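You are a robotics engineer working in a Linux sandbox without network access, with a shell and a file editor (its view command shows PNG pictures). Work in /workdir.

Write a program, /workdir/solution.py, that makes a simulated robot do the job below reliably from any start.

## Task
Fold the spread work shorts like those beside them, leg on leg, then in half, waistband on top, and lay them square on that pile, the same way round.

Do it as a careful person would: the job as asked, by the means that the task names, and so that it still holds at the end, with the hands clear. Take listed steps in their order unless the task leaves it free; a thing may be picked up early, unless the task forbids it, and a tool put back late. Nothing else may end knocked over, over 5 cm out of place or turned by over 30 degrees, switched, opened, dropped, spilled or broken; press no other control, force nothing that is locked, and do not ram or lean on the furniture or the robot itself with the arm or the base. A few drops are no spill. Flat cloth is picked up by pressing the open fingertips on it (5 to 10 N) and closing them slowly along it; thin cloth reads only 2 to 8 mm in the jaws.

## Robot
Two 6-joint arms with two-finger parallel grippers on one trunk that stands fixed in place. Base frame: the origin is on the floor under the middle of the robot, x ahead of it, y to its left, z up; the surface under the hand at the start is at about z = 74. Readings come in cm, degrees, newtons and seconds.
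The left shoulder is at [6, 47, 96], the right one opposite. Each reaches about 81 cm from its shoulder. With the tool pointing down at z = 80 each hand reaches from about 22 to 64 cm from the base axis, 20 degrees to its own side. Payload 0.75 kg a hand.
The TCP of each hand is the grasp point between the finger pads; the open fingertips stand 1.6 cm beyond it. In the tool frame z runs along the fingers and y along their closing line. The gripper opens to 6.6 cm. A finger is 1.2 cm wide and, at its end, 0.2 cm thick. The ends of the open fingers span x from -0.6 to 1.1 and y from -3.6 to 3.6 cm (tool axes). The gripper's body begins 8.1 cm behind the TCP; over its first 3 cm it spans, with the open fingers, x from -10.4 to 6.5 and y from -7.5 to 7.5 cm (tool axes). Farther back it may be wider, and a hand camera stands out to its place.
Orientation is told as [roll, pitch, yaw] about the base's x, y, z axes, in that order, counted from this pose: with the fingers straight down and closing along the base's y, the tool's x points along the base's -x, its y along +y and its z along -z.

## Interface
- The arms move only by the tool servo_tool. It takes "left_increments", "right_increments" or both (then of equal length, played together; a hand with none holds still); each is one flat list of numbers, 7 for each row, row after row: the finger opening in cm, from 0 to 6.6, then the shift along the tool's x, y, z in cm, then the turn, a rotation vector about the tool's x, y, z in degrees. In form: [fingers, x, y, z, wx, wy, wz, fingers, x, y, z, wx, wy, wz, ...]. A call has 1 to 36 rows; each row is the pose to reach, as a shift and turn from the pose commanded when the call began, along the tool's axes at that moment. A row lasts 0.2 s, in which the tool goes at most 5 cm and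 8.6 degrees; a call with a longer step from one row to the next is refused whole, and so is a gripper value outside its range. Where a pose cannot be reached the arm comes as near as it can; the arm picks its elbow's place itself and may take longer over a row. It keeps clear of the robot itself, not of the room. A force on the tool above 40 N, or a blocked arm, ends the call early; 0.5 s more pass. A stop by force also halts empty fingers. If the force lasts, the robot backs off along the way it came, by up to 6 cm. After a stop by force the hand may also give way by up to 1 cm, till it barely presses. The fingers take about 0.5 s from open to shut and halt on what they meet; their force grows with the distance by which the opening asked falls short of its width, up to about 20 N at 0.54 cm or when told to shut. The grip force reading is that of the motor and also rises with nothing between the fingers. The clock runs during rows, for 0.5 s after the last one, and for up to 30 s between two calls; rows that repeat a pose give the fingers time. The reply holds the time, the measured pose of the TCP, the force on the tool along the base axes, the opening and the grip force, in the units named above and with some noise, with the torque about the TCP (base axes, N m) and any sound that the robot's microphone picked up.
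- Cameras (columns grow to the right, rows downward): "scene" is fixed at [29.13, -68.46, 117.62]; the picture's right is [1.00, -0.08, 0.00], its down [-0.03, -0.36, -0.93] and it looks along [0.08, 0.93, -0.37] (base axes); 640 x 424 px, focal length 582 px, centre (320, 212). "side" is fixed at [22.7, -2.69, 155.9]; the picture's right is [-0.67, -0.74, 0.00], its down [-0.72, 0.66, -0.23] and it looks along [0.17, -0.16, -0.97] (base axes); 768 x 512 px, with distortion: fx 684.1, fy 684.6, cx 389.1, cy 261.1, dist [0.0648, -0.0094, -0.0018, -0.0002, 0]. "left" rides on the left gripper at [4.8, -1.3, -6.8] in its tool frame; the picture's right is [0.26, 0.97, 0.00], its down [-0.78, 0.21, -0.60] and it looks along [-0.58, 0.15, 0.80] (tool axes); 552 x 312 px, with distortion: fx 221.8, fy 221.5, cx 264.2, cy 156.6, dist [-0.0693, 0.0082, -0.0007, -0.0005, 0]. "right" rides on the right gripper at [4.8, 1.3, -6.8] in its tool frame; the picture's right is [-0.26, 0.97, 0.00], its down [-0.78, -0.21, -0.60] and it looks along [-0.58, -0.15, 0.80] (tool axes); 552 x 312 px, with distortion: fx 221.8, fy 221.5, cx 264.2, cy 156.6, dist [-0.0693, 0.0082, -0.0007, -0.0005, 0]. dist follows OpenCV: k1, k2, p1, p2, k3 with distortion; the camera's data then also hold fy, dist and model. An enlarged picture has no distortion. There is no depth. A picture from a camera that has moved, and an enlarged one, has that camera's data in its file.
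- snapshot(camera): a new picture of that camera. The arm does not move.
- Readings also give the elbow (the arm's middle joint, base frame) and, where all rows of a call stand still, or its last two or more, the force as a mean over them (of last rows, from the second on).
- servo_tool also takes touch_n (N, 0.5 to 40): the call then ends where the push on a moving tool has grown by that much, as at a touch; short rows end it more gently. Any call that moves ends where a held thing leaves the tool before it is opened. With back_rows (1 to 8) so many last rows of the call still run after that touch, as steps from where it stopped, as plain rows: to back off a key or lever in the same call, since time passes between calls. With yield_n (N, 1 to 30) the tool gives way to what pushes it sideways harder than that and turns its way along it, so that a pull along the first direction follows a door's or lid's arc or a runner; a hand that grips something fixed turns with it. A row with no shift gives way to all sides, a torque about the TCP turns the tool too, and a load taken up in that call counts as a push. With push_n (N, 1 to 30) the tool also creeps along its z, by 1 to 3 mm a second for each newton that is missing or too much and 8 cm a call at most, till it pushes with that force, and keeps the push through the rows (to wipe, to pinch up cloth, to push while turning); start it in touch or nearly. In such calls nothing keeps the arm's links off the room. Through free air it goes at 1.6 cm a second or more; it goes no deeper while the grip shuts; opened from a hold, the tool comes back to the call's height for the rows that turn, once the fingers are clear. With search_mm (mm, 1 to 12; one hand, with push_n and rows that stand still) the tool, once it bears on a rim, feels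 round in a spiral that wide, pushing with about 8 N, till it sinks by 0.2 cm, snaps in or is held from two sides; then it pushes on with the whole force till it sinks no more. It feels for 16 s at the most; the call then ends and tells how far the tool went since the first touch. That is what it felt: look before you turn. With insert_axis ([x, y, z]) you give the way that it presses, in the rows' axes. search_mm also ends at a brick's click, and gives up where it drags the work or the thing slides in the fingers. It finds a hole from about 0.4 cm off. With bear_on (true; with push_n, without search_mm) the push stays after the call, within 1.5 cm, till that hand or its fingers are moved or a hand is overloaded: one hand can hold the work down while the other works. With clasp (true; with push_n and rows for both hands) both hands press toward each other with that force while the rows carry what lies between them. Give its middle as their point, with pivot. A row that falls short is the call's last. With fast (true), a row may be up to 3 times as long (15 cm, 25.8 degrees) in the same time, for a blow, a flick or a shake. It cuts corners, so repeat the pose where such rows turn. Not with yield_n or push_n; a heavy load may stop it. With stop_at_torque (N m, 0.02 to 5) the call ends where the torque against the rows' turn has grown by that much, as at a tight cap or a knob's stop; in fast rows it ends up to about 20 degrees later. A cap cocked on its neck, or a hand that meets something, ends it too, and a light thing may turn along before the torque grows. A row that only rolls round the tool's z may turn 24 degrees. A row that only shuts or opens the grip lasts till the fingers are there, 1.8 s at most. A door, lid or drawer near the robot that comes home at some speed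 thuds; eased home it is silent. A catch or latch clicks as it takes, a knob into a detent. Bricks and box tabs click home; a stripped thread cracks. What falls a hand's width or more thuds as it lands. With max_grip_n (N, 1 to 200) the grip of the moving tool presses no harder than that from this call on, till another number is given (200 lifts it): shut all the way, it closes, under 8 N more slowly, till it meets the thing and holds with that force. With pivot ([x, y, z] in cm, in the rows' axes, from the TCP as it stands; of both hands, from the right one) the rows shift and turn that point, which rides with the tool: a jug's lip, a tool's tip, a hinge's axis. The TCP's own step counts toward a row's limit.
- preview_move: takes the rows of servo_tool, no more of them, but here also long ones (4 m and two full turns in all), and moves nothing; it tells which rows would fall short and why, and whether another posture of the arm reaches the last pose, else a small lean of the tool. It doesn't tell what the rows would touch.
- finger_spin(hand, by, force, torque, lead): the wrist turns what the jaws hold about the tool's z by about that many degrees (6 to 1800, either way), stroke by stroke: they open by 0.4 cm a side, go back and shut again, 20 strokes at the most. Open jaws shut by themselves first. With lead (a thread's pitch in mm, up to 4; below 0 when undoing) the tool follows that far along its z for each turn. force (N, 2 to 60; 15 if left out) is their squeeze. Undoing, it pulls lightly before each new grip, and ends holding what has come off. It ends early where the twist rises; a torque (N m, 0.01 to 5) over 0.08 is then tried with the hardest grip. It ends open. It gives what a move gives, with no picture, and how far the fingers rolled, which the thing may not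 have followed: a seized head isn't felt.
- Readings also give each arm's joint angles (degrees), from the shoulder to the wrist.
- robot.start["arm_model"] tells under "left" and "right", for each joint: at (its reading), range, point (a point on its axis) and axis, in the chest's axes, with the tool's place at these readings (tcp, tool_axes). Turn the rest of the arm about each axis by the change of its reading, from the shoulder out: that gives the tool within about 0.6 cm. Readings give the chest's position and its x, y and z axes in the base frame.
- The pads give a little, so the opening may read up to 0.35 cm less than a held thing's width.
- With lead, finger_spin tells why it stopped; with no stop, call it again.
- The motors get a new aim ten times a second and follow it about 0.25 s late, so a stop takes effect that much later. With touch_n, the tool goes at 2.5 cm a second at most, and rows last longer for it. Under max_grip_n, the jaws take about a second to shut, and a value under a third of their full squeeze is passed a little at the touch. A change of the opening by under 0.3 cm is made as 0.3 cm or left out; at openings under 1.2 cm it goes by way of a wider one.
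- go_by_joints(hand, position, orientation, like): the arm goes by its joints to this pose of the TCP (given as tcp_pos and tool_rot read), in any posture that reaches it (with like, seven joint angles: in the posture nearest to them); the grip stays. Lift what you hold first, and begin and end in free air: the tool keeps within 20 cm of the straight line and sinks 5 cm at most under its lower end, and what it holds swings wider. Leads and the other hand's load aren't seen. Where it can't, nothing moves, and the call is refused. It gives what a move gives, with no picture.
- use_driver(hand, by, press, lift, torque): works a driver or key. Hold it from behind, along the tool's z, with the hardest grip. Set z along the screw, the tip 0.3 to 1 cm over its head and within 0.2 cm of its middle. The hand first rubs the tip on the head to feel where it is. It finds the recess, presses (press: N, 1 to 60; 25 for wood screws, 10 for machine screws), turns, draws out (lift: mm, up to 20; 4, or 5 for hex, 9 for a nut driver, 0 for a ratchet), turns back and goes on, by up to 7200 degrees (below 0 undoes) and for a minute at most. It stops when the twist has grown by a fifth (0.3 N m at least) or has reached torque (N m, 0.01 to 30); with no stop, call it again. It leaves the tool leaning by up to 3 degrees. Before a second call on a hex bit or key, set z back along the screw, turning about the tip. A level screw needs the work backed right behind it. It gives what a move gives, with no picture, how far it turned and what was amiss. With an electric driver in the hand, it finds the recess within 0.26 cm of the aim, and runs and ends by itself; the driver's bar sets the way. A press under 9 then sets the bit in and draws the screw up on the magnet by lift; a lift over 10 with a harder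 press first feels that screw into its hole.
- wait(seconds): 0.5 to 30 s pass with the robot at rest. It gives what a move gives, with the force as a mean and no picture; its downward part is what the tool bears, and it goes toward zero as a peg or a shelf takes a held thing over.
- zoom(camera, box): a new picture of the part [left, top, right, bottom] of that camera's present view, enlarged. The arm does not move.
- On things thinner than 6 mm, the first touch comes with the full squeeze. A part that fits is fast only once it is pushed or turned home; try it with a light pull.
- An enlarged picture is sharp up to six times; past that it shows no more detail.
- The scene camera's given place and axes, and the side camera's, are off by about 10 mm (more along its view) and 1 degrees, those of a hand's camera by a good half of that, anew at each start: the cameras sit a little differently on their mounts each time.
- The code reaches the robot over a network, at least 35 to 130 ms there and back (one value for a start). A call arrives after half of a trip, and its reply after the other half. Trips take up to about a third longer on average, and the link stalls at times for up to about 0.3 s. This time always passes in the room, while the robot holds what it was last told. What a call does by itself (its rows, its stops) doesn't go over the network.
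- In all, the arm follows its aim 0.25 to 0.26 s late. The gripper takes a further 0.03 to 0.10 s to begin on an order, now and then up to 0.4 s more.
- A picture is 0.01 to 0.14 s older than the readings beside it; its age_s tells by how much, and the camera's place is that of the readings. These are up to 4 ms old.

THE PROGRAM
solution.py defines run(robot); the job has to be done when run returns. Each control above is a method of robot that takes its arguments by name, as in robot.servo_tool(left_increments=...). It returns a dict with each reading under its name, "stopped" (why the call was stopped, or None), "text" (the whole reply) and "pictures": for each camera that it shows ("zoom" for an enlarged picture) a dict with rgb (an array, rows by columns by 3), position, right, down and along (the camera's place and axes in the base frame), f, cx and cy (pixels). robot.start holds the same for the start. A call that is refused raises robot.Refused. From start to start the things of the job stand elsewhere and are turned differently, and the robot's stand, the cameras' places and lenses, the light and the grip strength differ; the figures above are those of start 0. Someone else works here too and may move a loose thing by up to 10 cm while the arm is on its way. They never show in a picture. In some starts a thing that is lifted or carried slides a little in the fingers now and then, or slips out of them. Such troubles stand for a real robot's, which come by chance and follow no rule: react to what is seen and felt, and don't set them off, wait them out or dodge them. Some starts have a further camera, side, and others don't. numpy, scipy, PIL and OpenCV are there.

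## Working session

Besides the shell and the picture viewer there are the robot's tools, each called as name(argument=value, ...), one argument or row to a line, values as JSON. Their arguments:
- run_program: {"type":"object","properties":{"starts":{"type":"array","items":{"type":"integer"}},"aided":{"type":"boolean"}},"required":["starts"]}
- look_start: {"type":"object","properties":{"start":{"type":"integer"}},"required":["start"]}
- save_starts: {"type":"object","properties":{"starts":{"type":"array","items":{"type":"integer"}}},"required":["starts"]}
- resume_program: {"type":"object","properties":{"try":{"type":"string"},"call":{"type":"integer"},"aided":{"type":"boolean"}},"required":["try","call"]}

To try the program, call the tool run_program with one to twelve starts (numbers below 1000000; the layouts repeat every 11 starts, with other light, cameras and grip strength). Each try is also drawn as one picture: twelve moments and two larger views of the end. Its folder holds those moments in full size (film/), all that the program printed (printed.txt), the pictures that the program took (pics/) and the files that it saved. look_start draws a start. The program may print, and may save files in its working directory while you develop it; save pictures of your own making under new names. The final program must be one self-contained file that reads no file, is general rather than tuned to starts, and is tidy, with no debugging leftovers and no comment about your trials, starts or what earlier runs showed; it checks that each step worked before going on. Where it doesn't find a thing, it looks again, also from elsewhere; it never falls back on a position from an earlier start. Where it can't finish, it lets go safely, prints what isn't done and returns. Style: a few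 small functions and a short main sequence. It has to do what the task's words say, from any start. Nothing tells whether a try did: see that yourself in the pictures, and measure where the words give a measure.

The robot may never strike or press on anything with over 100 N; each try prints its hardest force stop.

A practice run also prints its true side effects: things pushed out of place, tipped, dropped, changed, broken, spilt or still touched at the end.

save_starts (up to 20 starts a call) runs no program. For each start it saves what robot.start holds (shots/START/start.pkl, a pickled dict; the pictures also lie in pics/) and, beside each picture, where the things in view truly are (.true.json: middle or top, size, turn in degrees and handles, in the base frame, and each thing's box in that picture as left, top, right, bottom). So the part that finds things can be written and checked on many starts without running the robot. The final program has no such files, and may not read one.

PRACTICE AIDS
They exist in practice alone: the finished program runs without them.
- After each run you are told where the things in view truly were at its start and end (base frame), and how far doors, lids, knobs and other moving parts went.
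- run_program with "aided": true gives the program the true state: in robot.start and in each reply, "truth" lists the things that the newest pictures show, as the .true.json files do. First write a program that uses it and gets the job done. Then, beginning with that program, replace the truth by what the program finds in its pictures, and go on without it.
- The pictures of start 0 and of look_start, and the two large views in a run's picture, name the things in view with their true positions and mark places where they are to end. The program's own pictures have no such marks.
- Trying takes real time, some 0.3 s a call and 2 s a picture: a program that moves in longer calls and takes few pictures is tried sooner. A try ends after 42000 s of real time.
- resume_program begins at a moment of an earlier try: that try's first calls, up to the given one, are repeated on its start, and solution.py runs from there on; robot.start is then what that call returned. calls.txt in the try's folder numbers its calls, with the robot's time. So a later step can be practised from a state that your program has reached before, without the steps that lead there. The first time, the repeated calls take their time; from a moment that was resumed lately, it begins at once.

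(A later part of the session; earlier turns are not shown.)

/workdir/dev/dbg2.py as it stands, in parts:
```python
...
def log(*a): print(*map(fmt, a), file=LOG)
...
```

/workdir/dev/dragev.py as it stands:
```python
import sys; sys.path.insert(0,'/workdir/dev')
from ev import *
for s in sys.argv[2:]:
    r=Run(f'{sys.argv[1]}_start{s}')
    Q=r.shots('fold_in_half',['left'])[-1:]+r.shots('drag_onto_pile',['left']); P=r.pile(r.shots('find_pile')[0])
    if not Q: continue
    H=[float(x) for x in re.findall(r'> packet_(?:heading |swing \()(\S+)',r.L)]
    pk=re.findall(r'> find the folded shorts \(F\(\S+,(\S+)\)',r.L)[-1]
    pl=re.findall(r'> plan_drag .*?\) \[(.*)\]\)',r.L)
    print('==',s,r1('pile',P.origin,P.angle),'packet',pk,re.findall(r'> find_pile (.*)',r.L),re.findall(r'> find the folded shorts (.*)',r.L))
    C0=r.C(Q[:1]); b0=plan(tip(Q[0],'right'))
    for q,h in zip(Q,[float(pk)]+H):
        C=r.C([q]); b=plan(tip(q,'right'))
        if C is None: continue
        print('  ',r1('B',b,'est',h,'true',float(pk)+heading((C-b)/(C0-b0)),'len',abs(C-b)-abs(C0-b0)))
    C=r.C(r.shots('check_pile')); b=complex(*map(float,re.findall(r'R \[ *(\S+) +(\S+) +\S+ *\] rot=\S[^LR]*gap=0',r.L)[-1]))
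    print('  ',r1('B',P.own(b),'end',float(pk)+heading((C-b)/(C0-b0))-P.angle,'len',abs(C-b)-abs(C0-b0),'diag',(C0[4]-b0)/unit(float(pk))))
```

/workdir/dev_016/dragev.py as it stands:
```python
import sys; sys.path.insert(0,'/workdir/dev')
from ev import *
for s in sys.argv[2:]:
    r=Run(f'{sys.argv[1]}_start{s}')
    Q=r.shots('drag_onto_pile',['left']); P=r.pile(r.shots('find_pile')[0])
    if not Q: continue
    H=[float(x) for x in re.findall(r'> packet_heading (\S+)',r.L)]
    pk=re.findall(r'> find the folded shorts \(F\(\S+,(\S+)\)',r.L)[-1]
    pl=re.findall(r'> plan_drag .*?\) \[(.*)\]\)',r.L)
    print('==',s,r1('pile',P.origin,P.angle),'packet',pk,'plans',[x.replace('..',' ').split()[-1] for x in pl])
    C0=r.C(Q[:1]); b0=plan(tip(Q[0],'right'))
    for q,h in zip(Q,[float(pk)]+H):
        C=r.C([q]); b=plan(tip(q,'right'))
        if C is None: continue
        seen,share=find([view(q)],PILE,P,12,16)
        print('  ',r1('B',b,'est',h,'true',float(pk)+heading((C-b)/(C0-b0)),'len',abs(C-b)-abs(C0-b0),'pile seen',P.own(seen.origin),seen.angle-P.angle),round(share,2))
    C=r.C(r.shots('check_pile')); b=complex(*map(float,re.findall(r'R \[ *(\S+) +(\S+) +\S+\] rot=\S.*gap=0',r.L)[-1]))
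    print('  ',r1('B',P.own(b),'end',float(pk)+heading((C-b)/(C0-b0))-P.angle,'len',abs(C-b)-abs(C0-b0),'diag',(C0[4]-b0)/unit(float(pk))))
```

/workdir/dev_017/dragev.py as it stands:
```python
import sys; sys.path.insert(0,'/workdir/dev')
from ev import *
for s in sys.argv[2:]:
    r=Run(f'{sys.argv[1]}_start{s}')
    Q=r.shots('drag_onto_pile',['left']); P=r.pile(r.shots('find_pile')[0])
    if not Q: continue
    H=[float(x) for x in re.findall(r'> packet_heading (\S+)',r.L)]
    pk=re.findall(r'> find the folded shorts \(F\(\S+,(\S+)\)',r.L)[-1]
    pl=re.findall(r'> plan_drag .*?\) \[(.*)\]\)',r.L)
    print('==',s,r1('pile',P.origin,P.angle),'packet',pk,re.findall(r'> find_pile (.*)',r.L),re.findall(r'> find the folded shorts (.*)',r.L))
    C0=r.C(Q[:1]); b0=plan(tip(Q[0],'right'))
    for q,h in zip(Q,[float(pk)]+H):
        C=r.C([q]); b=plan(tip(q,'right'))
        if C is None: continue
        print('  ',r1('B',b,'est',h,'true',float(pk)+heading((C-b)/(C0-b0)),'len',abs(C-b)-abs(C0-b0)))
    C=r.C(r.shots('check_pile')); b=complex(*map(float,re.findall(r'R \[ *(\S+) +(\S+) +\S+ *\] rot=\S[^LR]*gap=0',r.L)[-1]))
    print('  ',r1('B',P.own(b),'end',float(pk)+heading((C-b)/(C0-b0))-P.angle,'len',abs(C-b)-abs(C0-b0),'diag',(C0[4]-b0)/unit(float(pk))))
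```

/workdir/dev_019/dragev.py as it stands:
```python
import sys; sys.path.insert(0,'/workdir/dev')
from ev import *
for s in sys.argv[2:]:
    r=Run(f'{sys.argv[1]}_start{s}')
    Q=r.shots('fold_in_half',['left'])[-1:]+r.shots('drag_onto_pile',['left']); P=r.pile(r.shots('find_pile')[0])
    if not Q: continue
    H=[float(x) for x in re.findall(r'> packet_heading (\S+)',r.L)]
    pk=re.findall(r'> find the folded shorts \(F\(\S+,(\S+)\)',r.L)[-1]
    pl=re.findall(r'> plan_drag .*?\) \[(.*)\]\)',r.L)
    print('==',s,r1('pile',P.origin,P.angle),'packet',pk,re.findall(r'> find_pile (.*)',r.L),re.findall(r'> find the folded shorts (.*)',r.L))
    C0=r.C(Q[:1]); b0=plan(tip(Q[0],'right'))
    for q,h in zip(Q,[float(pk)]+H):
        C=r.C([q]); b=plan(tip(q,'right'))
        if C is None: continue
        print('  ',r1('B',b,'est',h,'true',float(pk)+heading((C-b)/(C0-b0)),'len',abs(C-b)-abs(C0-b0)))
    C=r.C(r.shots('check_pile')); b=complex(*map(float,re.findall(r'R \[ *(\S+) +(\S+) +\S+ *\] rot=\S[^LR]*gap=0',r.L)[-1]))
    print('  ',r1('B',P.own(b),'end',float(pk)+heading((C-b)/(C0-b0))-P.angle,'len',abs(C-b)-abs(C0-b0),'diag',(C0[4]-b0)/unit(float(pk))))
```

View /workdir/view/s.png

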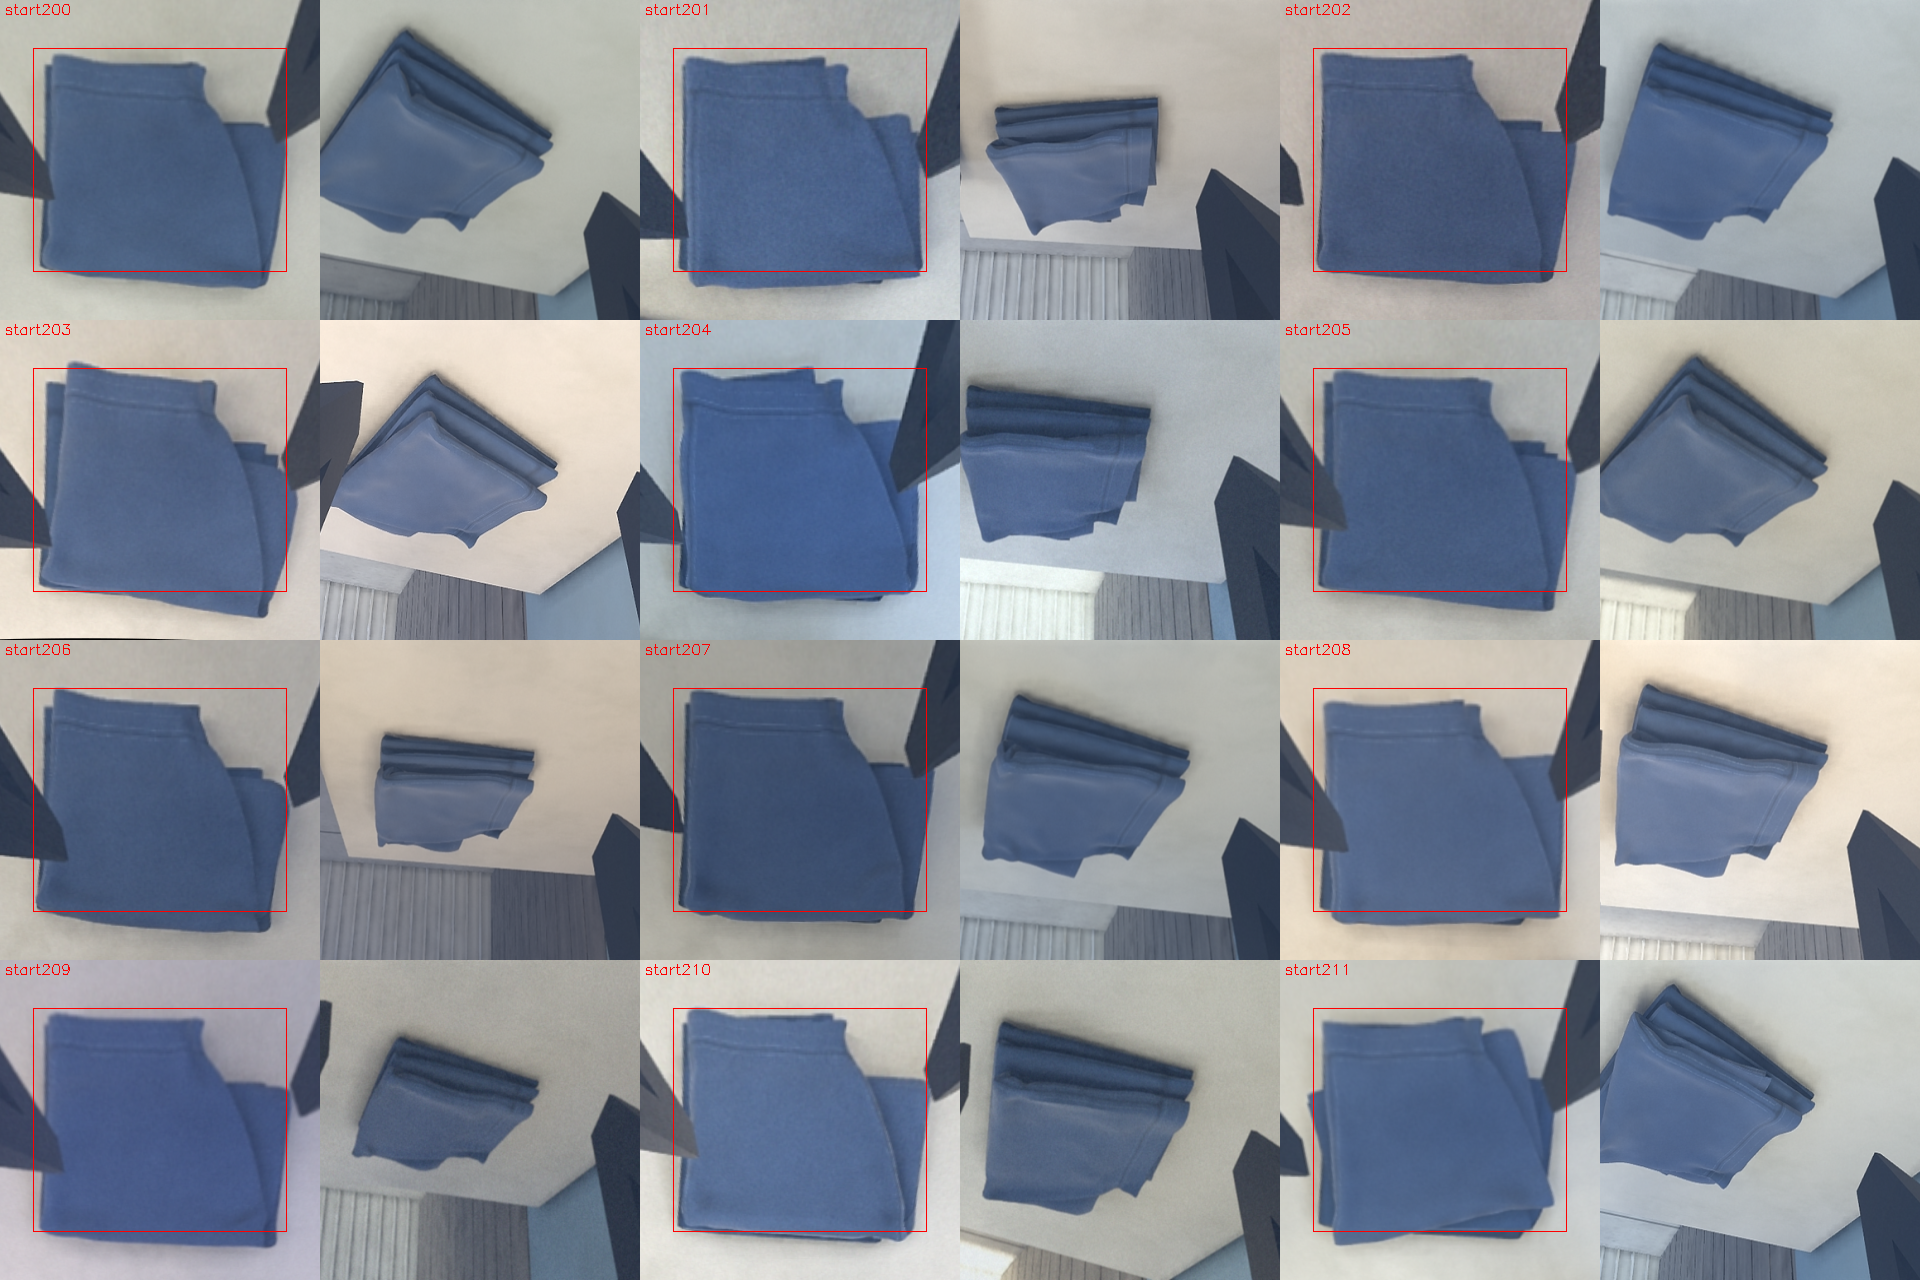

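```bash
cd /workdir && python3 dev/dragev.py 021 216 217 218 219 220 221 222 | cut -c1-200; for s in 212 213 214 215; do echo == $s; sed -n '/^DROP/,/check_pile/p' runs/021_start$s/log.txt | grep -v "^> plan_drag" | cut -c1-230; done
```

```text
== 216 pile (50.4-45.6j) -18.8 packet 2.9 ['F((50.5-45.5j),-18.6)'] ['(F((64+18.4j),2.9) 1.0)']
   B (41-7.6j) est 2.9 true [2.9 2.9 2.9 2.9 2.9] len [0. 0. 0. 0. 0.]
   B (63.4-28.7j) est 43.8 true [38.8 40.5 41.9 41.7 43.3] len [-0.1 -0.3 -1.  -1.1 -1.3]
   B (55.8-42.9j) est 18.7 true [26.6 19.  17.3 18.2 18.2] len [ 2.4  0.1 -1.  -0.4 -1. ]
   B (45.7-49.5j) est -3.6 true [-9.1 -1.2 -1.9 -4.  -3.4] len [ 6.8  1.  -1.2  0.3 -0.5]
   B (-11.1-10.2j) end [-2.7  5.2  3.1  2.5  1.9] len [7.1 1.2 0.2 0.  0.1] diag (23.7+24.1j)
== 217 pile (43.8-64.8j) 0.7 packet 3.3 ['F((43.5-64.6j),0.3)'] ['(F((63.9+18.3j),3.3) 1.0)']
   B (41.3-7.9j) est 3.3 true [3.3 3.3 3.3 3.3 3.3] len [0. 0. 0. 0. 0.]
   B (51.3-45.1j) est 32.6 true [27.5 29.1 30.1 30.2 32.1] len [-0.1 -0.3 -1.3 -1.3 -1.5]
   B (47-60.1j) est 21.5 true [30.8 22.1 19.2 19.1 20.2] len [ 0.7 -0.4 -1.  -0.4 -1. ]
   B (38.5-66.4j) est 4.0 true [0.6 4.6 1.6 0.3 1.5] len [ 6.7  0.9 -1.3  0.7 -0.3]
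   B (-11.3-10.3j) end [-1.8  2.4 -0.7 -1.1 -1.2] len [7.1 1.3 0.4 0.4 0.2] diag (23.2+24.1j)
== 218 pile (43.3-47.7j) -7.3 packet 9.3 ['F((43.2-47.5j),-7.6)'] ['(F((62.4+21j),9.3) 1.0)']
   B (40.9-7.2j) est 9.3 true [9.3 9.3 9.3 9.3 9.3] len [0. 0. 0. 0. 0.]
   B (50.7-30.3j) est 40.7 true [34.  35.  37.5 37.9 40. ] len [-0.4 -0.5 -1.6 -1.6 -1.9]
   B (47.8-44.6j) est 26.1 true [33.1 26.4 24.8 25.6 26.1] len [ 0.3 -0.8 -1.  -0.4 -0.9]
   B (38.8-51.2j) est 5.9 true [3.2 7.6 5.9 4.5 5.3] len [ 4.9  0.1 -1.3 -0.  -0.6]
   B (-12.7-10j) end [-1.1  2.7  0.6  0.5 -0.3] len [4.9 0.3 0.2 0.  0.3] diag (25.4+24.4j)
== 219 pile (41.2-44.2j) -9.1 packet 6.4 ['F((41.1-44j),-9.0)'] ['(F((62.9+19.5j),6.4) 1.0)']
   B (41-7.4j) est 6.4 true [6.4 6.4 6.4 6.4 6.4] len [0. 0. 0. 0. 0.]
   B (50.3-27.8j) est 38.1 true [31.  33.5 35.7 35.1 37.7] len [-0.3 -0.1 -1.5 -1.4 -1.9]
   B (46.5-40j) est 20.4 true [27.2 21.9 19.2 19.  20.2] len [ 0.2  0.  -0.9 -0.7 -1.1]
   B (36.3-45.7j) est -2.6 true [-6.8 -0.  -2.6 -4.3 -3. ] len [ 6.1  0.8 -1.1 -0.  -0.5]
   B (-11.9-10.1j) end [-1.4  5.1  1.9  1.   0.6] len [6.1 1.1 0.5 0.1 0.2] diag (24.1+23.5j)
== 220 pile (54-59.9j) -4.5 packet 4.0 ['F((53.7-59.8j),-4.2)'] ['(F((63.4+19.1j),4.0) 1.0)']
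   B (41.1-7.2j) est 4.0 true [4. 4. 4. 4. 4.] len [0. 0. 0. 0. 0.]
   B (58.7-40.9j) est 47.4 true [41.1 42.6 44.2 44.  46.6] len [-0.6 -0.5 -1.7 -1.7 -2. ]
   B (58.4-56.4j) est 31.8 true [40.2 33.6 29.8 30.6 30.6] len [ 0.6  0.4 -0.6 -0.1 -0.6]
   B (51-63.8j) est 10.4 true [ 6.5 12.3 10.   8.5  9.1] len [ 5.4  0.4 -1.1  0.2 -0.2]
   B (-11.3-10.5j) end [-0.6  5.1  1.6  1.3  0.3] len [6.6 1.7 0.8 0.7 0.7] diag (23.4+23.9j)
== 221 pile (56.1-40.1j) 14.6 packet 3.8 ['F((55.7-40.2j),14.6)'] ['(F((63.8+18.4j),3.8) 1.0)']
   B (41-7.4j) est 3.8 true [3.8 3.8 3.8 3.8 3.8] len [0. 0. 0. 0. 0.]
   B (52.5-21.1j) est 40.7 true [33.2 36.4 38.6 38.6 41. ] len [-0.8 -0.2 -1.4 -1.5 -2.1]
   B (58.8-33.9j) est 46.7 true [54.6 49.3 45.1 45.1 45.7] len [ 2.   1.2 -0.4  0.1 -0.6]
   B (53.5-44.9j) est 25.5 true [14.7 28.4 24.4 22.3 24.1] len [ 6.8  1.6 -0.8  0.7 -0. ]
   B (-11.8-10.4j) end [-9.1  5.5  0.3 -0.8 -1.1] len [7.6 2.4 0.8 0.8 0.7] diag (23.5+24.3j)
== 222 pile (49.4-42.5j) -14.9 packet 6.6 ['F((49.3-42.4j),-15.0)'] ['(F((63.3+19.6j),6.6) 1.0)']
   B (41.1-7.8j) est 6.6 true [6.6 6.6 6.6 6.6 6.6] len [0. 0. 0. 0. 0.]
   B (58.8-26j) est 49.2 true [45.7 45.4 47.2 47.  48.9] len [-1.3  0.1 -1.  -1.1 -1.6]
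   B (54.7-41.6j) est 25.4 true [33.6 26.6 23.7 24.4 24.5] len [-1.2  0.2 -0.6  0.  -0.7]
   B (43.9-46.4j) est -2.1 true [-5.2 -1.9 -1.4 -2.8 -2.1] len [ 3.5  0.5 -0.8  0.4 -0.3]
   B (-12.3-10.3j) end [1.1 2.7 1.8 1.7 0.9] len [3.9 1.  0.5 0.2 0.3] diag (24.4+24.2j)
== 212
DROP
  #68 t=107.8 (2.0) n=5 R [ 46.5 -27.2  85.7] rot=[ -9   1 126] F=[ 0  1 -5] gap=0.0  
  #69 t=109.8 (2.0) n=7 L [ 35.6   4.7 109.4] rot=[  1  -6 -70] F=[-2  2 -4] gap=6.6 n=7 R [ 49.2 -37.5  85.4] rot=[ -9   4 129] F=[10  3 -2] gap=0.0  
> steer F((54.7+5.9j),31.9)
  #70 t=111.8 (2.0) n=6 R [ 48.9 -37.7  93.9] rot=[ -8   4 130] F=[ 0  1 -4] gap=6.6  
  #71 t=113.1 (1.3) n=3 L [ 34.6   6.8 109.7] rot=[  0  -1 -62] F=[ 1 -1 -3] gap=6.6  
 #72 drag_onto_pile left [57.2-23.3j 63.8-22.5j 64.3 -9.6j 63.2-12.5j 54.  +3.4j] [74.1 74.1 74.3 77.  76.2] 77.8
> find the folded shorts (F((53.8+4.4j),34.6) 1.0)
  #73 t=115.2 (2.1) n=7 R [ 47.5 -29.1  78.7] rot=[-11   3 128] F=[1 0 3] gap=6.6  
  #74 t=116.1 (0.9) n=1 R [ 46.6 -29.3  76.5] rot=[ -9   2 128] F=[2 1 3] gap=6.6  
  #75 t=120.7 (4.6) n=14 R [ 47.2 -28.6  74.8] rot=[-10   2 128] F=[ 0  1 12] gap=0.88 push 
  #76 t=122.8 (2.1) n=6 L [ 35.4   5.4 110.3] rot=[  1  -6 -70] F=[-4  3 -5] gap=6.6 n=6 R [ 47.5 -37.6  81.5] rot=[ -6   3 131] F=[10  4 -4] gap=0.68  
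 #77 drag_onto_pile left [56. -34.j  62.5-33.2j 62.2-19.6j 61.2-22.6j 50.4 -7.9j] [74.1 74.2 74.4 77.1 76.2] 85.6
> packet_swing (40.3 0.9)
  #78 t=125.8 (3.0) n=9 L [ 38.    2.3 110.9] rot=[  4 -17 -86] F=[-8 10 -8] gap=6.6 n=9 R [ 46.2 -52.   82.2] rot=[ -7   6 127] F=[ 9  1 -5] gap=0.68  
 #79 drag_onto_pile left [55.5-48.j  61.8-47.9j 62.6-35.2j 61.7-37.9j 52.2-22.2j] [74.1 74.6 74.3 76.9 76.2] 86.5
> packet_swing (34.2 0.9)
  #80 t=128.0 (2.2) n=6 L [ 38.2   1.6 109. ] rot=[  4 -23 -94] F=[ 11 -15   8] gap=6.6 n=6 R [ 38.8 -62.7  81.2] rot=[ -6   7 112] F=[ 9 -1 -4] gap=0.68  
 #81 drag_onto_pile left [55.3-63.1j 55.7-62.6j 59.1-50.6j 58.8-53.j  54. -35.j ] [77.1 78.5 74.3 78.1 76.1] 85.5
> packet_swing (19.0 1.0)
  #82 t=130.6 (2.6) n=8 L [ 38.    1.9 109.9] rot=[   6  -28 -100] F=[ 11 -14   7] gap=6.6 n=8 R [ 33.9 -70.3  80.5] rot=[ -6   8 107] F=[3 2 2] gap=0.68  
  #83 t=131.4 (0.8) n=1 R [ 33.5 -70.3  79.4] rot=[ -5   8 107] F=[2 2 3] gap=0.68  
> steer None
  #84 t=134.2 (2.8) n=6 R [ 32.9 -70.1  87.3] rot=[ -4   7 106] F=[ 1 -1 -4] gap=6.6  
  #85 t=137.1 (2.9) n=11 R [ 30.5 -61.4 109.1] rot=[ 2  9 30] F=[-3  0 -4] gap=6.6  
 #86 check_pile right [50.3-72.1j 50.8-71.6j 56. -59.6j 54.2-62.3j 51.6-44.j ] [77.3 78.7 77.4 79.6 79.4] 80.5
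== 213
DROP
  #68 t=100.5 (2.4) n=5 R [ 47.4 -15.5  85.7] rot=[ -8  -3 118] F=[-1  2 -4] gap=0.0  
  #69 t=101.8 (1.3) n=4 L [ 34.2   6.8 109.5] rot=[  4  -4 -35] F=[  9 -15   8] gap=6.58 n=4 R [ 54.5 -25.6  86.2] rot=[-10   2 133] F=[-10  -3   1] gap=0.0  
> steer F((57.6+18.5j),28.6)
  #70 t=105.1 (3.3) n=6 R [ 54.6 -25.5  93.9] rot=[ -8   1 134] F=[ 0  0 -4] gap=6.6  
  #71 t=106.4 (1.3) n=4 L [ 33.6   8.  109.6] rot=[  2  -1 -15] F=[ 0  0 -5] gap=6.58  
 #72 drag_onto_pile left [58.9-12.j  65. -12.4j 66.5 +1.1j 63.8 +0.8j 56.8+17.1j] [74.1 74.2 74.3 76.9 75.6] 77.7
> find the folded shorts (F((57.1+17.4j),27.3) 1.0)
  #73 t=108.7 (2.3) n=8 R [ 45.3 -15.1  78.8] rot=[-10  -3 118] F=[ 1 -1  3] gap=6.6  
  #74 t=109.4 (0.7) n=1 R [ 44.7 -15.5  76.3] rot=[ -8  -3 117] F=[-1 -2  3] gap=6.6  
  #75 t=113.6 (4.2) n=14 R [ 45.7 -14.7  75.5] rot=[-10  -3 117] F=[ 3  2 11] gap=0.81 push 
  #76 t=115.8 (2.2) n=7 L [ 34.4   7.7 110.5] rot=[  3  -4 -42] F=[-3  6 -5] gap=6.58 n=7 R [ 53.5 -28.2  81.4] rot=[ -6   1 138] F=[-8 -2 -1] gap=0.75  
 #77 drag_onto_pile left [64.4-21.8j 70.2-20.1j 66.1 -7.5j 64. -10.1j 51.6 +2.6j] [74.1 74.4 74.3 76.7 76.2] 84.7
> packet_swing (50.7 0.9)
  #78 t=118.2 (2.4) n=7 L [ 36.9   3.4 111.2] rot=[  6 -16 -61] F=[0 1 1] gap=6.58 n=7 R [ 59.5 -40.4  81.2] rot=[ -7   3 137] F=[12  4 -3] gap=0.75  
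 #79 drag_onto_pile left [70.5-32.7j 76.3-32.3j 74.4-20.6j 72.4-22.6j 61.1 -8.8j] [74.1 74.2 74.2 76.9 76.2] 84.7
> packet_swing (43.9 1.0)
  #80 t=120.5 (2.3) n=7 L [ 37.7   1.3 108.7] rot=[  7 -18 -70] F=[ 11 -17   8] gap=6.58 n=7 R [ 49.2 -46.8  81.7] rot=[ -9   1 103] F=[ 9  1 -5] gap=0.73  
 #81 drag_onto_pile left [65.5-48.7j 68. -49.6j 71.9-37.6j 70.2-38.6j 68.1-20.8j] [76.7 77.2 74.2 77.8 75.8] 85.0
> packet_swing (11.7 1.0)
  #82 t=123.1 (2.6) n=9 L [ 38.1   2.  110. ] rot=[  9 -22 -82] F=[ 10 -16   8] gap=6.58 n=9 R [ 41.4 -52.6  80.2] rot=[-9  0 91] F=[ 7  1 -2] gap=0.73  
  #83 t=123.9 (0.8) n=1 R [ 41.4 -52.7  79.6] rot=[-9  0 92] F=[0 3 4] gap=0.73  
> steer None
  #84 t=126.7 (2.8) n=6 R [ 41.  -53.   87.7] rot=[-8  0 92] F=[ 0  0 -5] gap=6.6  
  #85 t=129.4 (2.7) n=11 R [ 40.8 -43.5 109.4] rot=[ 4  8 17] F=[-8 -2 -6] gap=6.6  
 #86 check_pile right [57.8-56.1j 60.1-58.j  66.5-46.5j 63.2-47.2j 64.4-29.4j] [77.3 78.1 77.4 79.8 79.5] 80.2
== 214
DROP
  #70 t=104.2 (2.0) n=5 R [ 61.9 -43.3  85.4] rot=[-10   7 133] F=[ 0 -1 -5] gap=0.0  
  #71 t=105.3 (1.1) n=3 L [ 38.   2. 110.] rot=[  6 -22 -64] F=[ 10 -14   7] gap=6.6 n=3 R [ 58.1 -49.   85.8] rot=[-12   6 117] F=[13  0 -2] gap=0.0  
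> steer F((66.3-7.9j),40.7)
  #72 t=107.3 (2.0) n=6 R [ 57.9 -49.   94.2] rot=[-12   5 117] F=[ 0  0 -5] gap=6.6  
 #73 drag_onto_pile left [73.4-37.2j 79.7-36.8j 78.2-21.9j 76.8-23.1j 66.1 -8.2j] [74.1 74.3 74.3 77.4 75.6] 80.8
> find the folded shorts (F((65.7-8j),40.6) 1.0)
  #74 t=109.1 (1.8) n=6 R [ 63.  -42.4  82.4] rot=[-12   8 132] F=[1 0 3] gap=6.6  
  #75 t=109.9 (0.8) n=1 R [ 61.8 -42.5  79.6] rot=[-10   7 132] F=[ 2 -1  4] gap=6.6  
  #76 t=114.5 (4.6) n=14 R [ 63.1 -41.   77.8] rot=[-12   8 133] F=[-6  2 11] gap=0.79 push 
  #77 t=116.1 (1.6) n=4 L [ 38.2   2.4 110. ] rot=[  6 -22 -61] F=[-3  6 -7] gap=6.6 n=4 R [ 58.8 -46.2  80.5] rot=[ -8   4 119] F=[13  2 -4] gap=0.73  
 #78 drag_onto_pile left [69.5-42.9j 75.3-44.5j 77.9-31.8j 76.5-32.5j 70. -16.j ] [74.1 74.2 74.4 77.8 76. ] 84.4
> packet_swing (26.8 1.0)
  #79 t=118.3 (2.2) n=6 L [ 37.9   1.6 109.9] rot=[  8 -26 -72] F=[ 10 -15   8] gap=6.6 n=6 R [ 50.8 -53.8  81.6] rot=[-12   3  97] F=[11  0 -5] gap=0.73  
 #80 drag_onto_pile left [65.4-57.3j 67.3-58.j  72.8-45.3j 72.3-47.2j 71.1-28.7j] [75.9 76.2 74.2 77.9 75.6] 85.3
> packet_swing (7.2 1.0)
  #81 t=120.8 (2.5) n=8 L [ 38.1   2.  110. ] rot=[  8 -28 -83] F=[ 10 -14   7] gap=6.6 n=8 R [ 40.1 -55.3  80. ] rot=[-13   0  78] F=[ 9 -1 -5] gap=0.73  
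  #82 t=121.5 (0.7) n=1 R [ 40.  -55.2  79.8] rot=[-13  -1  77] F=[-1  2  2] gap=0.73  
  #83 t=122.3 (0.8) n=1 R [ 39.8 -55.2  79.2] rot=[-12   0  77] F=[-6  1  2] gap=0.73  
> steer None
  #84 t=124.3 (2.0) n=6 R [ 39.6 -55.3  87.2] rot=[-11   0  77] F=[-1  0 -5] gap=6.6  
  #85 t=127.0 (2.7) n=11 R [ 42.  -45.8 109.7] rot=[3 5 2] F=[-11  -1  -6] gap=6.6  
 #86 check_pile right [52.9-64.2j 54.2-65.2j 64.7-55.7j 62.2-56.4j 68.7-39.j ] [77.4 77.7 77.4 80.2 79.2] 80.2
== 215
DROP
  #69 t=104.2 (2.0) n=5 R [ 44.7 -21.1  85.8] rot=[ -7   0 118] F=[-1  1 -5] gap=0.0  
  #70 t=105.5 (1.3) n=3 L [ 34.6   6.8 109.5] rot=[ -2  -4 -60] F=[ 4 -8  3] gap=6.6 n=3 R [ 47.6 -30.8  85.3] rot=[ -7   3 124] F=[ 9  4 -3] gap=0.0  
> steer F((56.4+12.1j),26.0)
  #71 t=107.5 (2.0) n=6 R [ 47.3 -30.9  93.8] rot=[ -7   3 124] F=[ 1  0 -4] gap=6.6  
  #72 t=108.8 (1.3) n=3 L [ 33.6   8.4 110.1] rot=[ -4   0 -44] F=[ 2 -4 -1] gap=6.6  
 #73 drag_onto_pile left [55.2-18.2j 62.2-17.7j 64.5 -5.3j 62.9 -7.3j 55.5 +9.8j] [74.1 74.2 74.3 76.8 76.3] 77.4
> find the folded shorts (F((55.8+10.3j),27.1) 1.0)
  #74 t=111.0 (2.2) n=7 R [ 46.  -22.9  78.7] rot=[ -9   1 119] F=[1 0 2] gap=6.6  
  #75 t=111.9 (0.9) n=1 R [ 45.4 -23.2  76.4] rot=[ -7   1 118] F=[2 0 3] gap=6.6  
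  #76 t=116.5 (4.6) n=14 R [ 45.8 -22.5  74.8] rot=[ -8   1 119] F=[-1  0 12] gap=1.28 push 
  #77 t=118.4 (1.9) n=5 R [ 45.2 -22.8  75.1] rot=[ -7   0 119] F=[2 1 2] gap=1.01  
  #78 t=120.2 (1.8) n=5 L [ 35.2   6.9 110.3] rot=[ -2  -7 -60] F=[  8 -11   7] gap=6.6 n=5 R [ 49.  -32.8  81. ] rot=[ -5   3 129] F=[ 9  4 -4] gap=0.98  
 #79 drag_onto_pile left [57.3-28.1j 63.2-27.6j 63.4-14.9j 62.3-17.4j 51.7 -2.2j] [74.1 74.3 74.3 76.8 76.4] 83.9
> packet_swing (39.2 0.9)
  #80 t=122.8 (2.6) n=7 L [ 36.9   2.6 110.9] rot=[  3 -19 -82] F=[-1 -1  3] gap=6.6 n=7 R [ 45.3 -47.5  82.2] rot=[ -6   4 119] F=[ 9  1 -4] gap=0.98  
 #81 drag_onto_pile left [55.8-42.5j 59.9-43.9j 62.9-33.j  62. -34.9j 54.5-17.8j] [74.1 75.5 74.3 77.  76.3] 85.0
> packet_swing (28.9 0.9)
  #82 t=124.7 (1.9) n=4 L [ 38.3   1.7 108.7] rot=[  3 -24 -90] F=[ 12 -16   8] gap=6.6 n=4 R [ 39.7 -56.7  81.4] rot=[ -5   4 109] F=[ 8  0 -4] gap=0.98  
 #83 drag_onto_pile left [55.5-54.9j 55.5-55.9j 59.6-45.4j 59.2-47.7j 55.6-29.2j] [77.4 79.1 74.4 78.  76. ] 84.1
> packet_swing (17.5 1.0)
  #84 t=127.4 (2.7) n=8 L [ 37.9   2.  110. ] rot=[  6 -30 -98] F=[ 11 -13   8] gap=6.6 n=8 R [ 32.7 -63.1  80. ] rot=[-5  5 98] F=[ 9 -2 -4] gap=0.97  
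  #85 t=128.2 (0.8) n=1 R [ 32.8 -63.2  79.7] rot=[-6  6 98] F=[0 1 4] gap=0.97  
  #86 t=129.2 (1.0) n=1 R [ 32.6 -63.1  79.3] rot=[-5  5 98] F=[-2  4  3] gap=0.97  
> steer None
  #87 t=131.2 (2.0) n=6 R [ 32.2 -63.1  87.5] rot=[-4  4 98] F=[ 0  0 -4] gap=6.58  
  #88 t=134.0 (2.8) n=11 R [ 30.9 -53.3 109.2] rot=[ 2 11 20] F=[-7  0 -4] gap=6.58  
 #89 check_pile right [49. -63.8j 48.7-64.8j 55.5-55.3j 53.5-57.2j 53.7-38.4j] [77.4 79.2 77.4 79.4 79.5] 81.1
```

```bash
cd /workdir && python3 - <<'E'
import glob,re,os
for d in sorted(glob.glob('runs/01[679]_start*')+glob.glob('runs/021_start*')):
    L=open(d+'/log.txt').read().split('\n')
    idx=[i for i,l in enumerate(L) if 'push' in l and ' L [' in l and ' R [' in l]
    if not idx: continue
    out=[]
    for l in L[idx[0]-1:idx[0]+8]:
        if ' L [' in l and ' R [' in l:
            g=re.findall(r'gap=(\S+)',l); out.append(g[0]+'/'+g[1]+('p' if 'push' in l else ''))
    l=L[idx[0]]; m=re.findall(r'R (\[.*?\]) rot=(\[.*?\]) F=(\[.*?\])',l)[0]; dt=re.findall(r'\((\S+)\)',l)[0]
    print(os.path.basename(d).ljust(13),dt.rjust(4),*m,*out[1:])
E
```

```text
016_start0     4.5 [41.6  3.5 74.9] [ -4 -10  93] [ -7 -11  11] 0.89/0.89p 0.82/0.82 0.82/0.79 0.82/0.76 0.79/0.73
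016_start10    4.8 [41.5  2.1 74.7] [-3 -9 93] [-6 -8 12] 0.74/0.76p 0.72/0.74 0.72/0.72 0.72/0.69 0.69/0.66
016_start2     4.2 [40.7  2.2 74.7] [ -1 -12  86] [-7 -8 12] 0.81/0.86p 0.59/0.81 0.59/0.77 0.59/0.77 0.59/0.74
016_start29    5.4 [42.6  2.3 74.7] [ 0 -9 89] [-4 -6 12] 0.34/0.85p 0.32/0.85 0.32/0.83 6.61/6.61 6.61/6.61 6.61/6.61 0.86/0.72p 0.7/0.68
016_start4     5.2 [44.5  2.5 74.4] [  1 -17  91] [ 7  5 11] 0.34/0.96p 0.3/0.93 0.3/0.91 6.59/6.59 6.59/6.59 6.59/6.59 0.85/0.72p 0.5/0.7
016_start5     9.5 [42.4  2.5 74.6] [ -2 -13  92] [-5 -7 11] 0.77/0.88p 0.7/0.8 0.7/0.73 0.7/0.7 0.66/0.63
016_start7     4.2 [42.   2.  74.3] [ 0 -9 90] [2 4 1] 1.2/1.05p 0.87/0.84 0.84/0.81 0.84/0.78 0.84/0.75
016_start8     9.2 [41.7  3.1 74.4] [  2 -12  87] [ 6  8 12] 0.9/0.9p 0.86/0.86 0.86/0.78 0.82/0.66 0.82/0.51
016_start9     4.4 [40.5  2.7 74.5] [ -1 -14  86] [-4 -6 11] 0.83/0.88p 0.68/0.86 0.68/0.79 0.67/0.76 0.67/0.68
017_start10    3.9 [43.7  2.4 75. ] [ -4 -24  94] [9 9 0] 2.12/2.04p 1.17/0.85p 0.73/0.84 0.73/0.82 0.72/0.82 0.72/0.8
017_start11    4.6 [44.7  2.9 74.7] [ -4 -24  93] [-7 -7 11] 0.79/0.83p 0.76/0.83 0.76/0.79 0.72/0.76 0.76/0.76
017_start12    4.7 [45.3  2.8 74.7] [ -5 -24  94] [ 3  2 11] 0.69/0.62p 0.67/0.6 0.67/0.6 0.64/0.6 0.62/0.57
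017_start13    4.5 [43.   2.1 74.7] [ -1 -27  86] [-6 -8 13] 0.97/0.95p 0.78/0.94 0.78/0.88 0.75/0.83 0.75/0.83
017_start14    4.6 [43.9  2.5 75.1] [ -2 -25  91] [-7 -9 12] 0.68/0.68p 0.65/0.65 0.68/0.62 0.65/0.62 0.65/0.62
017_start15    4.4 [43.9  1.6 74.7] [  1 -27  84] [-6 -7 13] 0.9/0.78p 0.72/0.72 0.72/0.72 0.72/0.7 0.72/0.7
017_start16    9.4 [42.3  0.2 74.7] [ -3 -28  87] [-8 -9 13] 0.85/0.7p 0.72/0.68 0.72/0.66 0.68/0.62 0.69/0.45
017_start17    9.2 [41.4  0.6 74.8] [  0 -23  87] [-2 -3 12] 0.7/0.7p 0.68/0.68 0.68/0.68 0.68/0.64 0.64/0.62
017_start18    4.8 [44.   2.5 74.7] [  0 -24  88] [-8 -9 14] 0.75/0.83p 0.7/0.81 0.7/0.78 0.7/0.75 0.7/0.73
017_start19    5.4 [42.4  1.2 74.6] [  3 -27  80] [-6 -9 12] 0.78/0.7p 0.73/0.69 0.73/0.66 0.72/0.53 0.72/0.48
017_start8     4.6 [44.6  3.1 74.6] [  3 -28  84] [ -8 -10  12] 0.86/0.74p 0.7/0.74 0.7/0.7 0.7/0.7 0.66/0.62
017_start9     9.2 [43.1  2.7 74.6] [ -1 -28  84] [-4 -6 13] 0.76/0.85p 0.74/0.83 0.72/0.77 0.7/0.76 0.7/0.68
019_start200   4.6 [43.4  2.8 75.1] [ -1 -27  87] [-6 -6 12] 1.0/0.92p 0.73/0.73 0.73/0.7 0.7/0.68 0.7/0.65
019_start201   4.4 [43.1  2.6 74.6] [ -2 -26  90] [-2 -1  2] 1.08/1.13p 0.7/0.78 0.7/0.76 0.7/0.73 0.7/0.7
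019_start202   4.7 [43.9  2.7 74.5] [  2 -27  85] [-6 -8 11] 0.82/0.67p 0.79/0.67 0.79/0.65 0.79/0.65 0.79/0.62
019_start203   4.8 [43.5  2.6 74.7] [ -3 -28  88] [-2 -2  2] 1.4/0.94p 0.84/0.72p 0.8/0.7 0.8/0.68 0.8/0.64 0.8/0.64
019_start204   9.5 [43.9  2.4 74.9] [  0 -23  88] [-3 -5 13] 0.84/0.38p 0.73/0.38 0.7/0.38 6.59/6.56 6.59/6.56
019_start205   4.4 [43.5  2.7 74.7] [  0 -25  87] [-7 -8 12] 0.78/0.75p 0.78/0.72 0.78/0.7 0.75/0.7 0.75/0.68
019_start206   4.9 [44.7  2.9 74.7] [  2 -28  83] [-10 -11  13] 0.7/0.86p 0.67/0.65 0.67/0.65 0.67/0.65 0.67/0.62
019_start207   4.8 [43.3  2.6 74.7] [ -1 -28  85] [-5 -9 13] 0.74/0.87p 0.73/0.81 0.73/0.8 0.72/0.79 0.73/0.78
019_start208   9.4 [44.5  2.5 74.9] [ -4 -24  93] [ 1 -1 13] 0.76/0.94p 0.72/0.86 0.72/0.61 0.72/0.54 0.72/0.5
019_start209   4.6 [44.2  2.9 74.6] [ -4 -24  93] [ -9 -11  12] 0.85/0.75p 0.82/0.71 0.82/0.71 0.82/0.71 0.82/0.68
019_start210   9.2 [45.1  2.7 74.6] [ -5 -24  93] [-3 -6 12] 0.7/0.76p 0.67/0.76 0.67/0.71 0.66/0.7 0.66/0.67
019_start211   9.0 [43.1  2.7 74.7] [ -1 -27  86] [-5 -6 12] 0.73/0.7p 0.66/0.7 0.66/0.66 0.66/0.66 0.66/0.66
021_start212   5.0 [44.4  2.6 74.8] [ -2 -25  94] [-7 -9 12] 0.88/0.88p 0.84/0.75 0.84/0.73 0.84/0.73 0.84/0.73
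021_start213   4.6 [46.5  2.2 75.2] [  1 -27  90] [-3 -4 13] 0.78/1.01p 0.78/0.94 0.78/0.91 0.78/0.91 0.78/0.91
021_start214   9.9 [44.4  3.1 74.6] [ -3 -28  92] [-5 -7 12] 0.73/0.82p 0.69/0.79 0.69/0.76 0.69/0.76 0.69/0.73
021_start215   4.8 [44.1  2.4 74.7] [  0 -24  91] [-5 -7 13] 1.24/0.84p 1.22/0.83 1.19/0.82 0.8/0.82 0.8/0.8 0.82/0.79 0.8/0.78
021_start216   4.9 [45.1  2.5 74.7] [  0 -25  91] [ 0  0 12] 0.68/1.16p 0.65/0.99 0.65/0.99 0.65/0.99 0.65/0.92
021_start217   9.2 [45.3  2.8 74.4] [  2 -28  86] [-7 -9 13] 0.8/0.77p 0.73/0.73 0.73/0.73 0.73/0.7 0.73/0.7
021_start218   9.6 [44.   3.1 74.8] [ -2 -28  89] [-6 -7 12] 0.84/0.72p 0.8/0.7 0.8/0.68 0.8/0.68 0.8/0.68
021_start219   4.7 [44.7  2.6 74.6] [ -4 -24  98] [-2 -4 12] 0.86/1.1p 0.84/0.74 0.84/0.72 0.84/0.7 0.84/0.68
021_start220   9.4 [44.6  3.  74.5] [ -4 -25  96] [-6 -8 12] 0.75/0.8p 0.72/0.78 0.72/0.75 0.72/0.72 0.72/0.7
021_start221   4.6 [45.7  2.9 74.7] [ -5 -24  95] [-8 -9 12] 0.72/0.76p 0.72/0.76 0.68/0.72 0.68/0.72 0.68/0.68
021_start222   9.6 [44.4  2.5 75.3] [ -1 -27  90] [ 2  2 12] 0.7/0.95p 0.69/0.76 0.69/0.74 0.69/0.71 0.69/0.64
021_start223   9.5 [44.5  3.2 74.3] [ -2 -26  93] [-6 -8 13] 0.83/0.6p 0.81/0.34 0.81/0.34 6.6/6.6 6.6/6.6
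```

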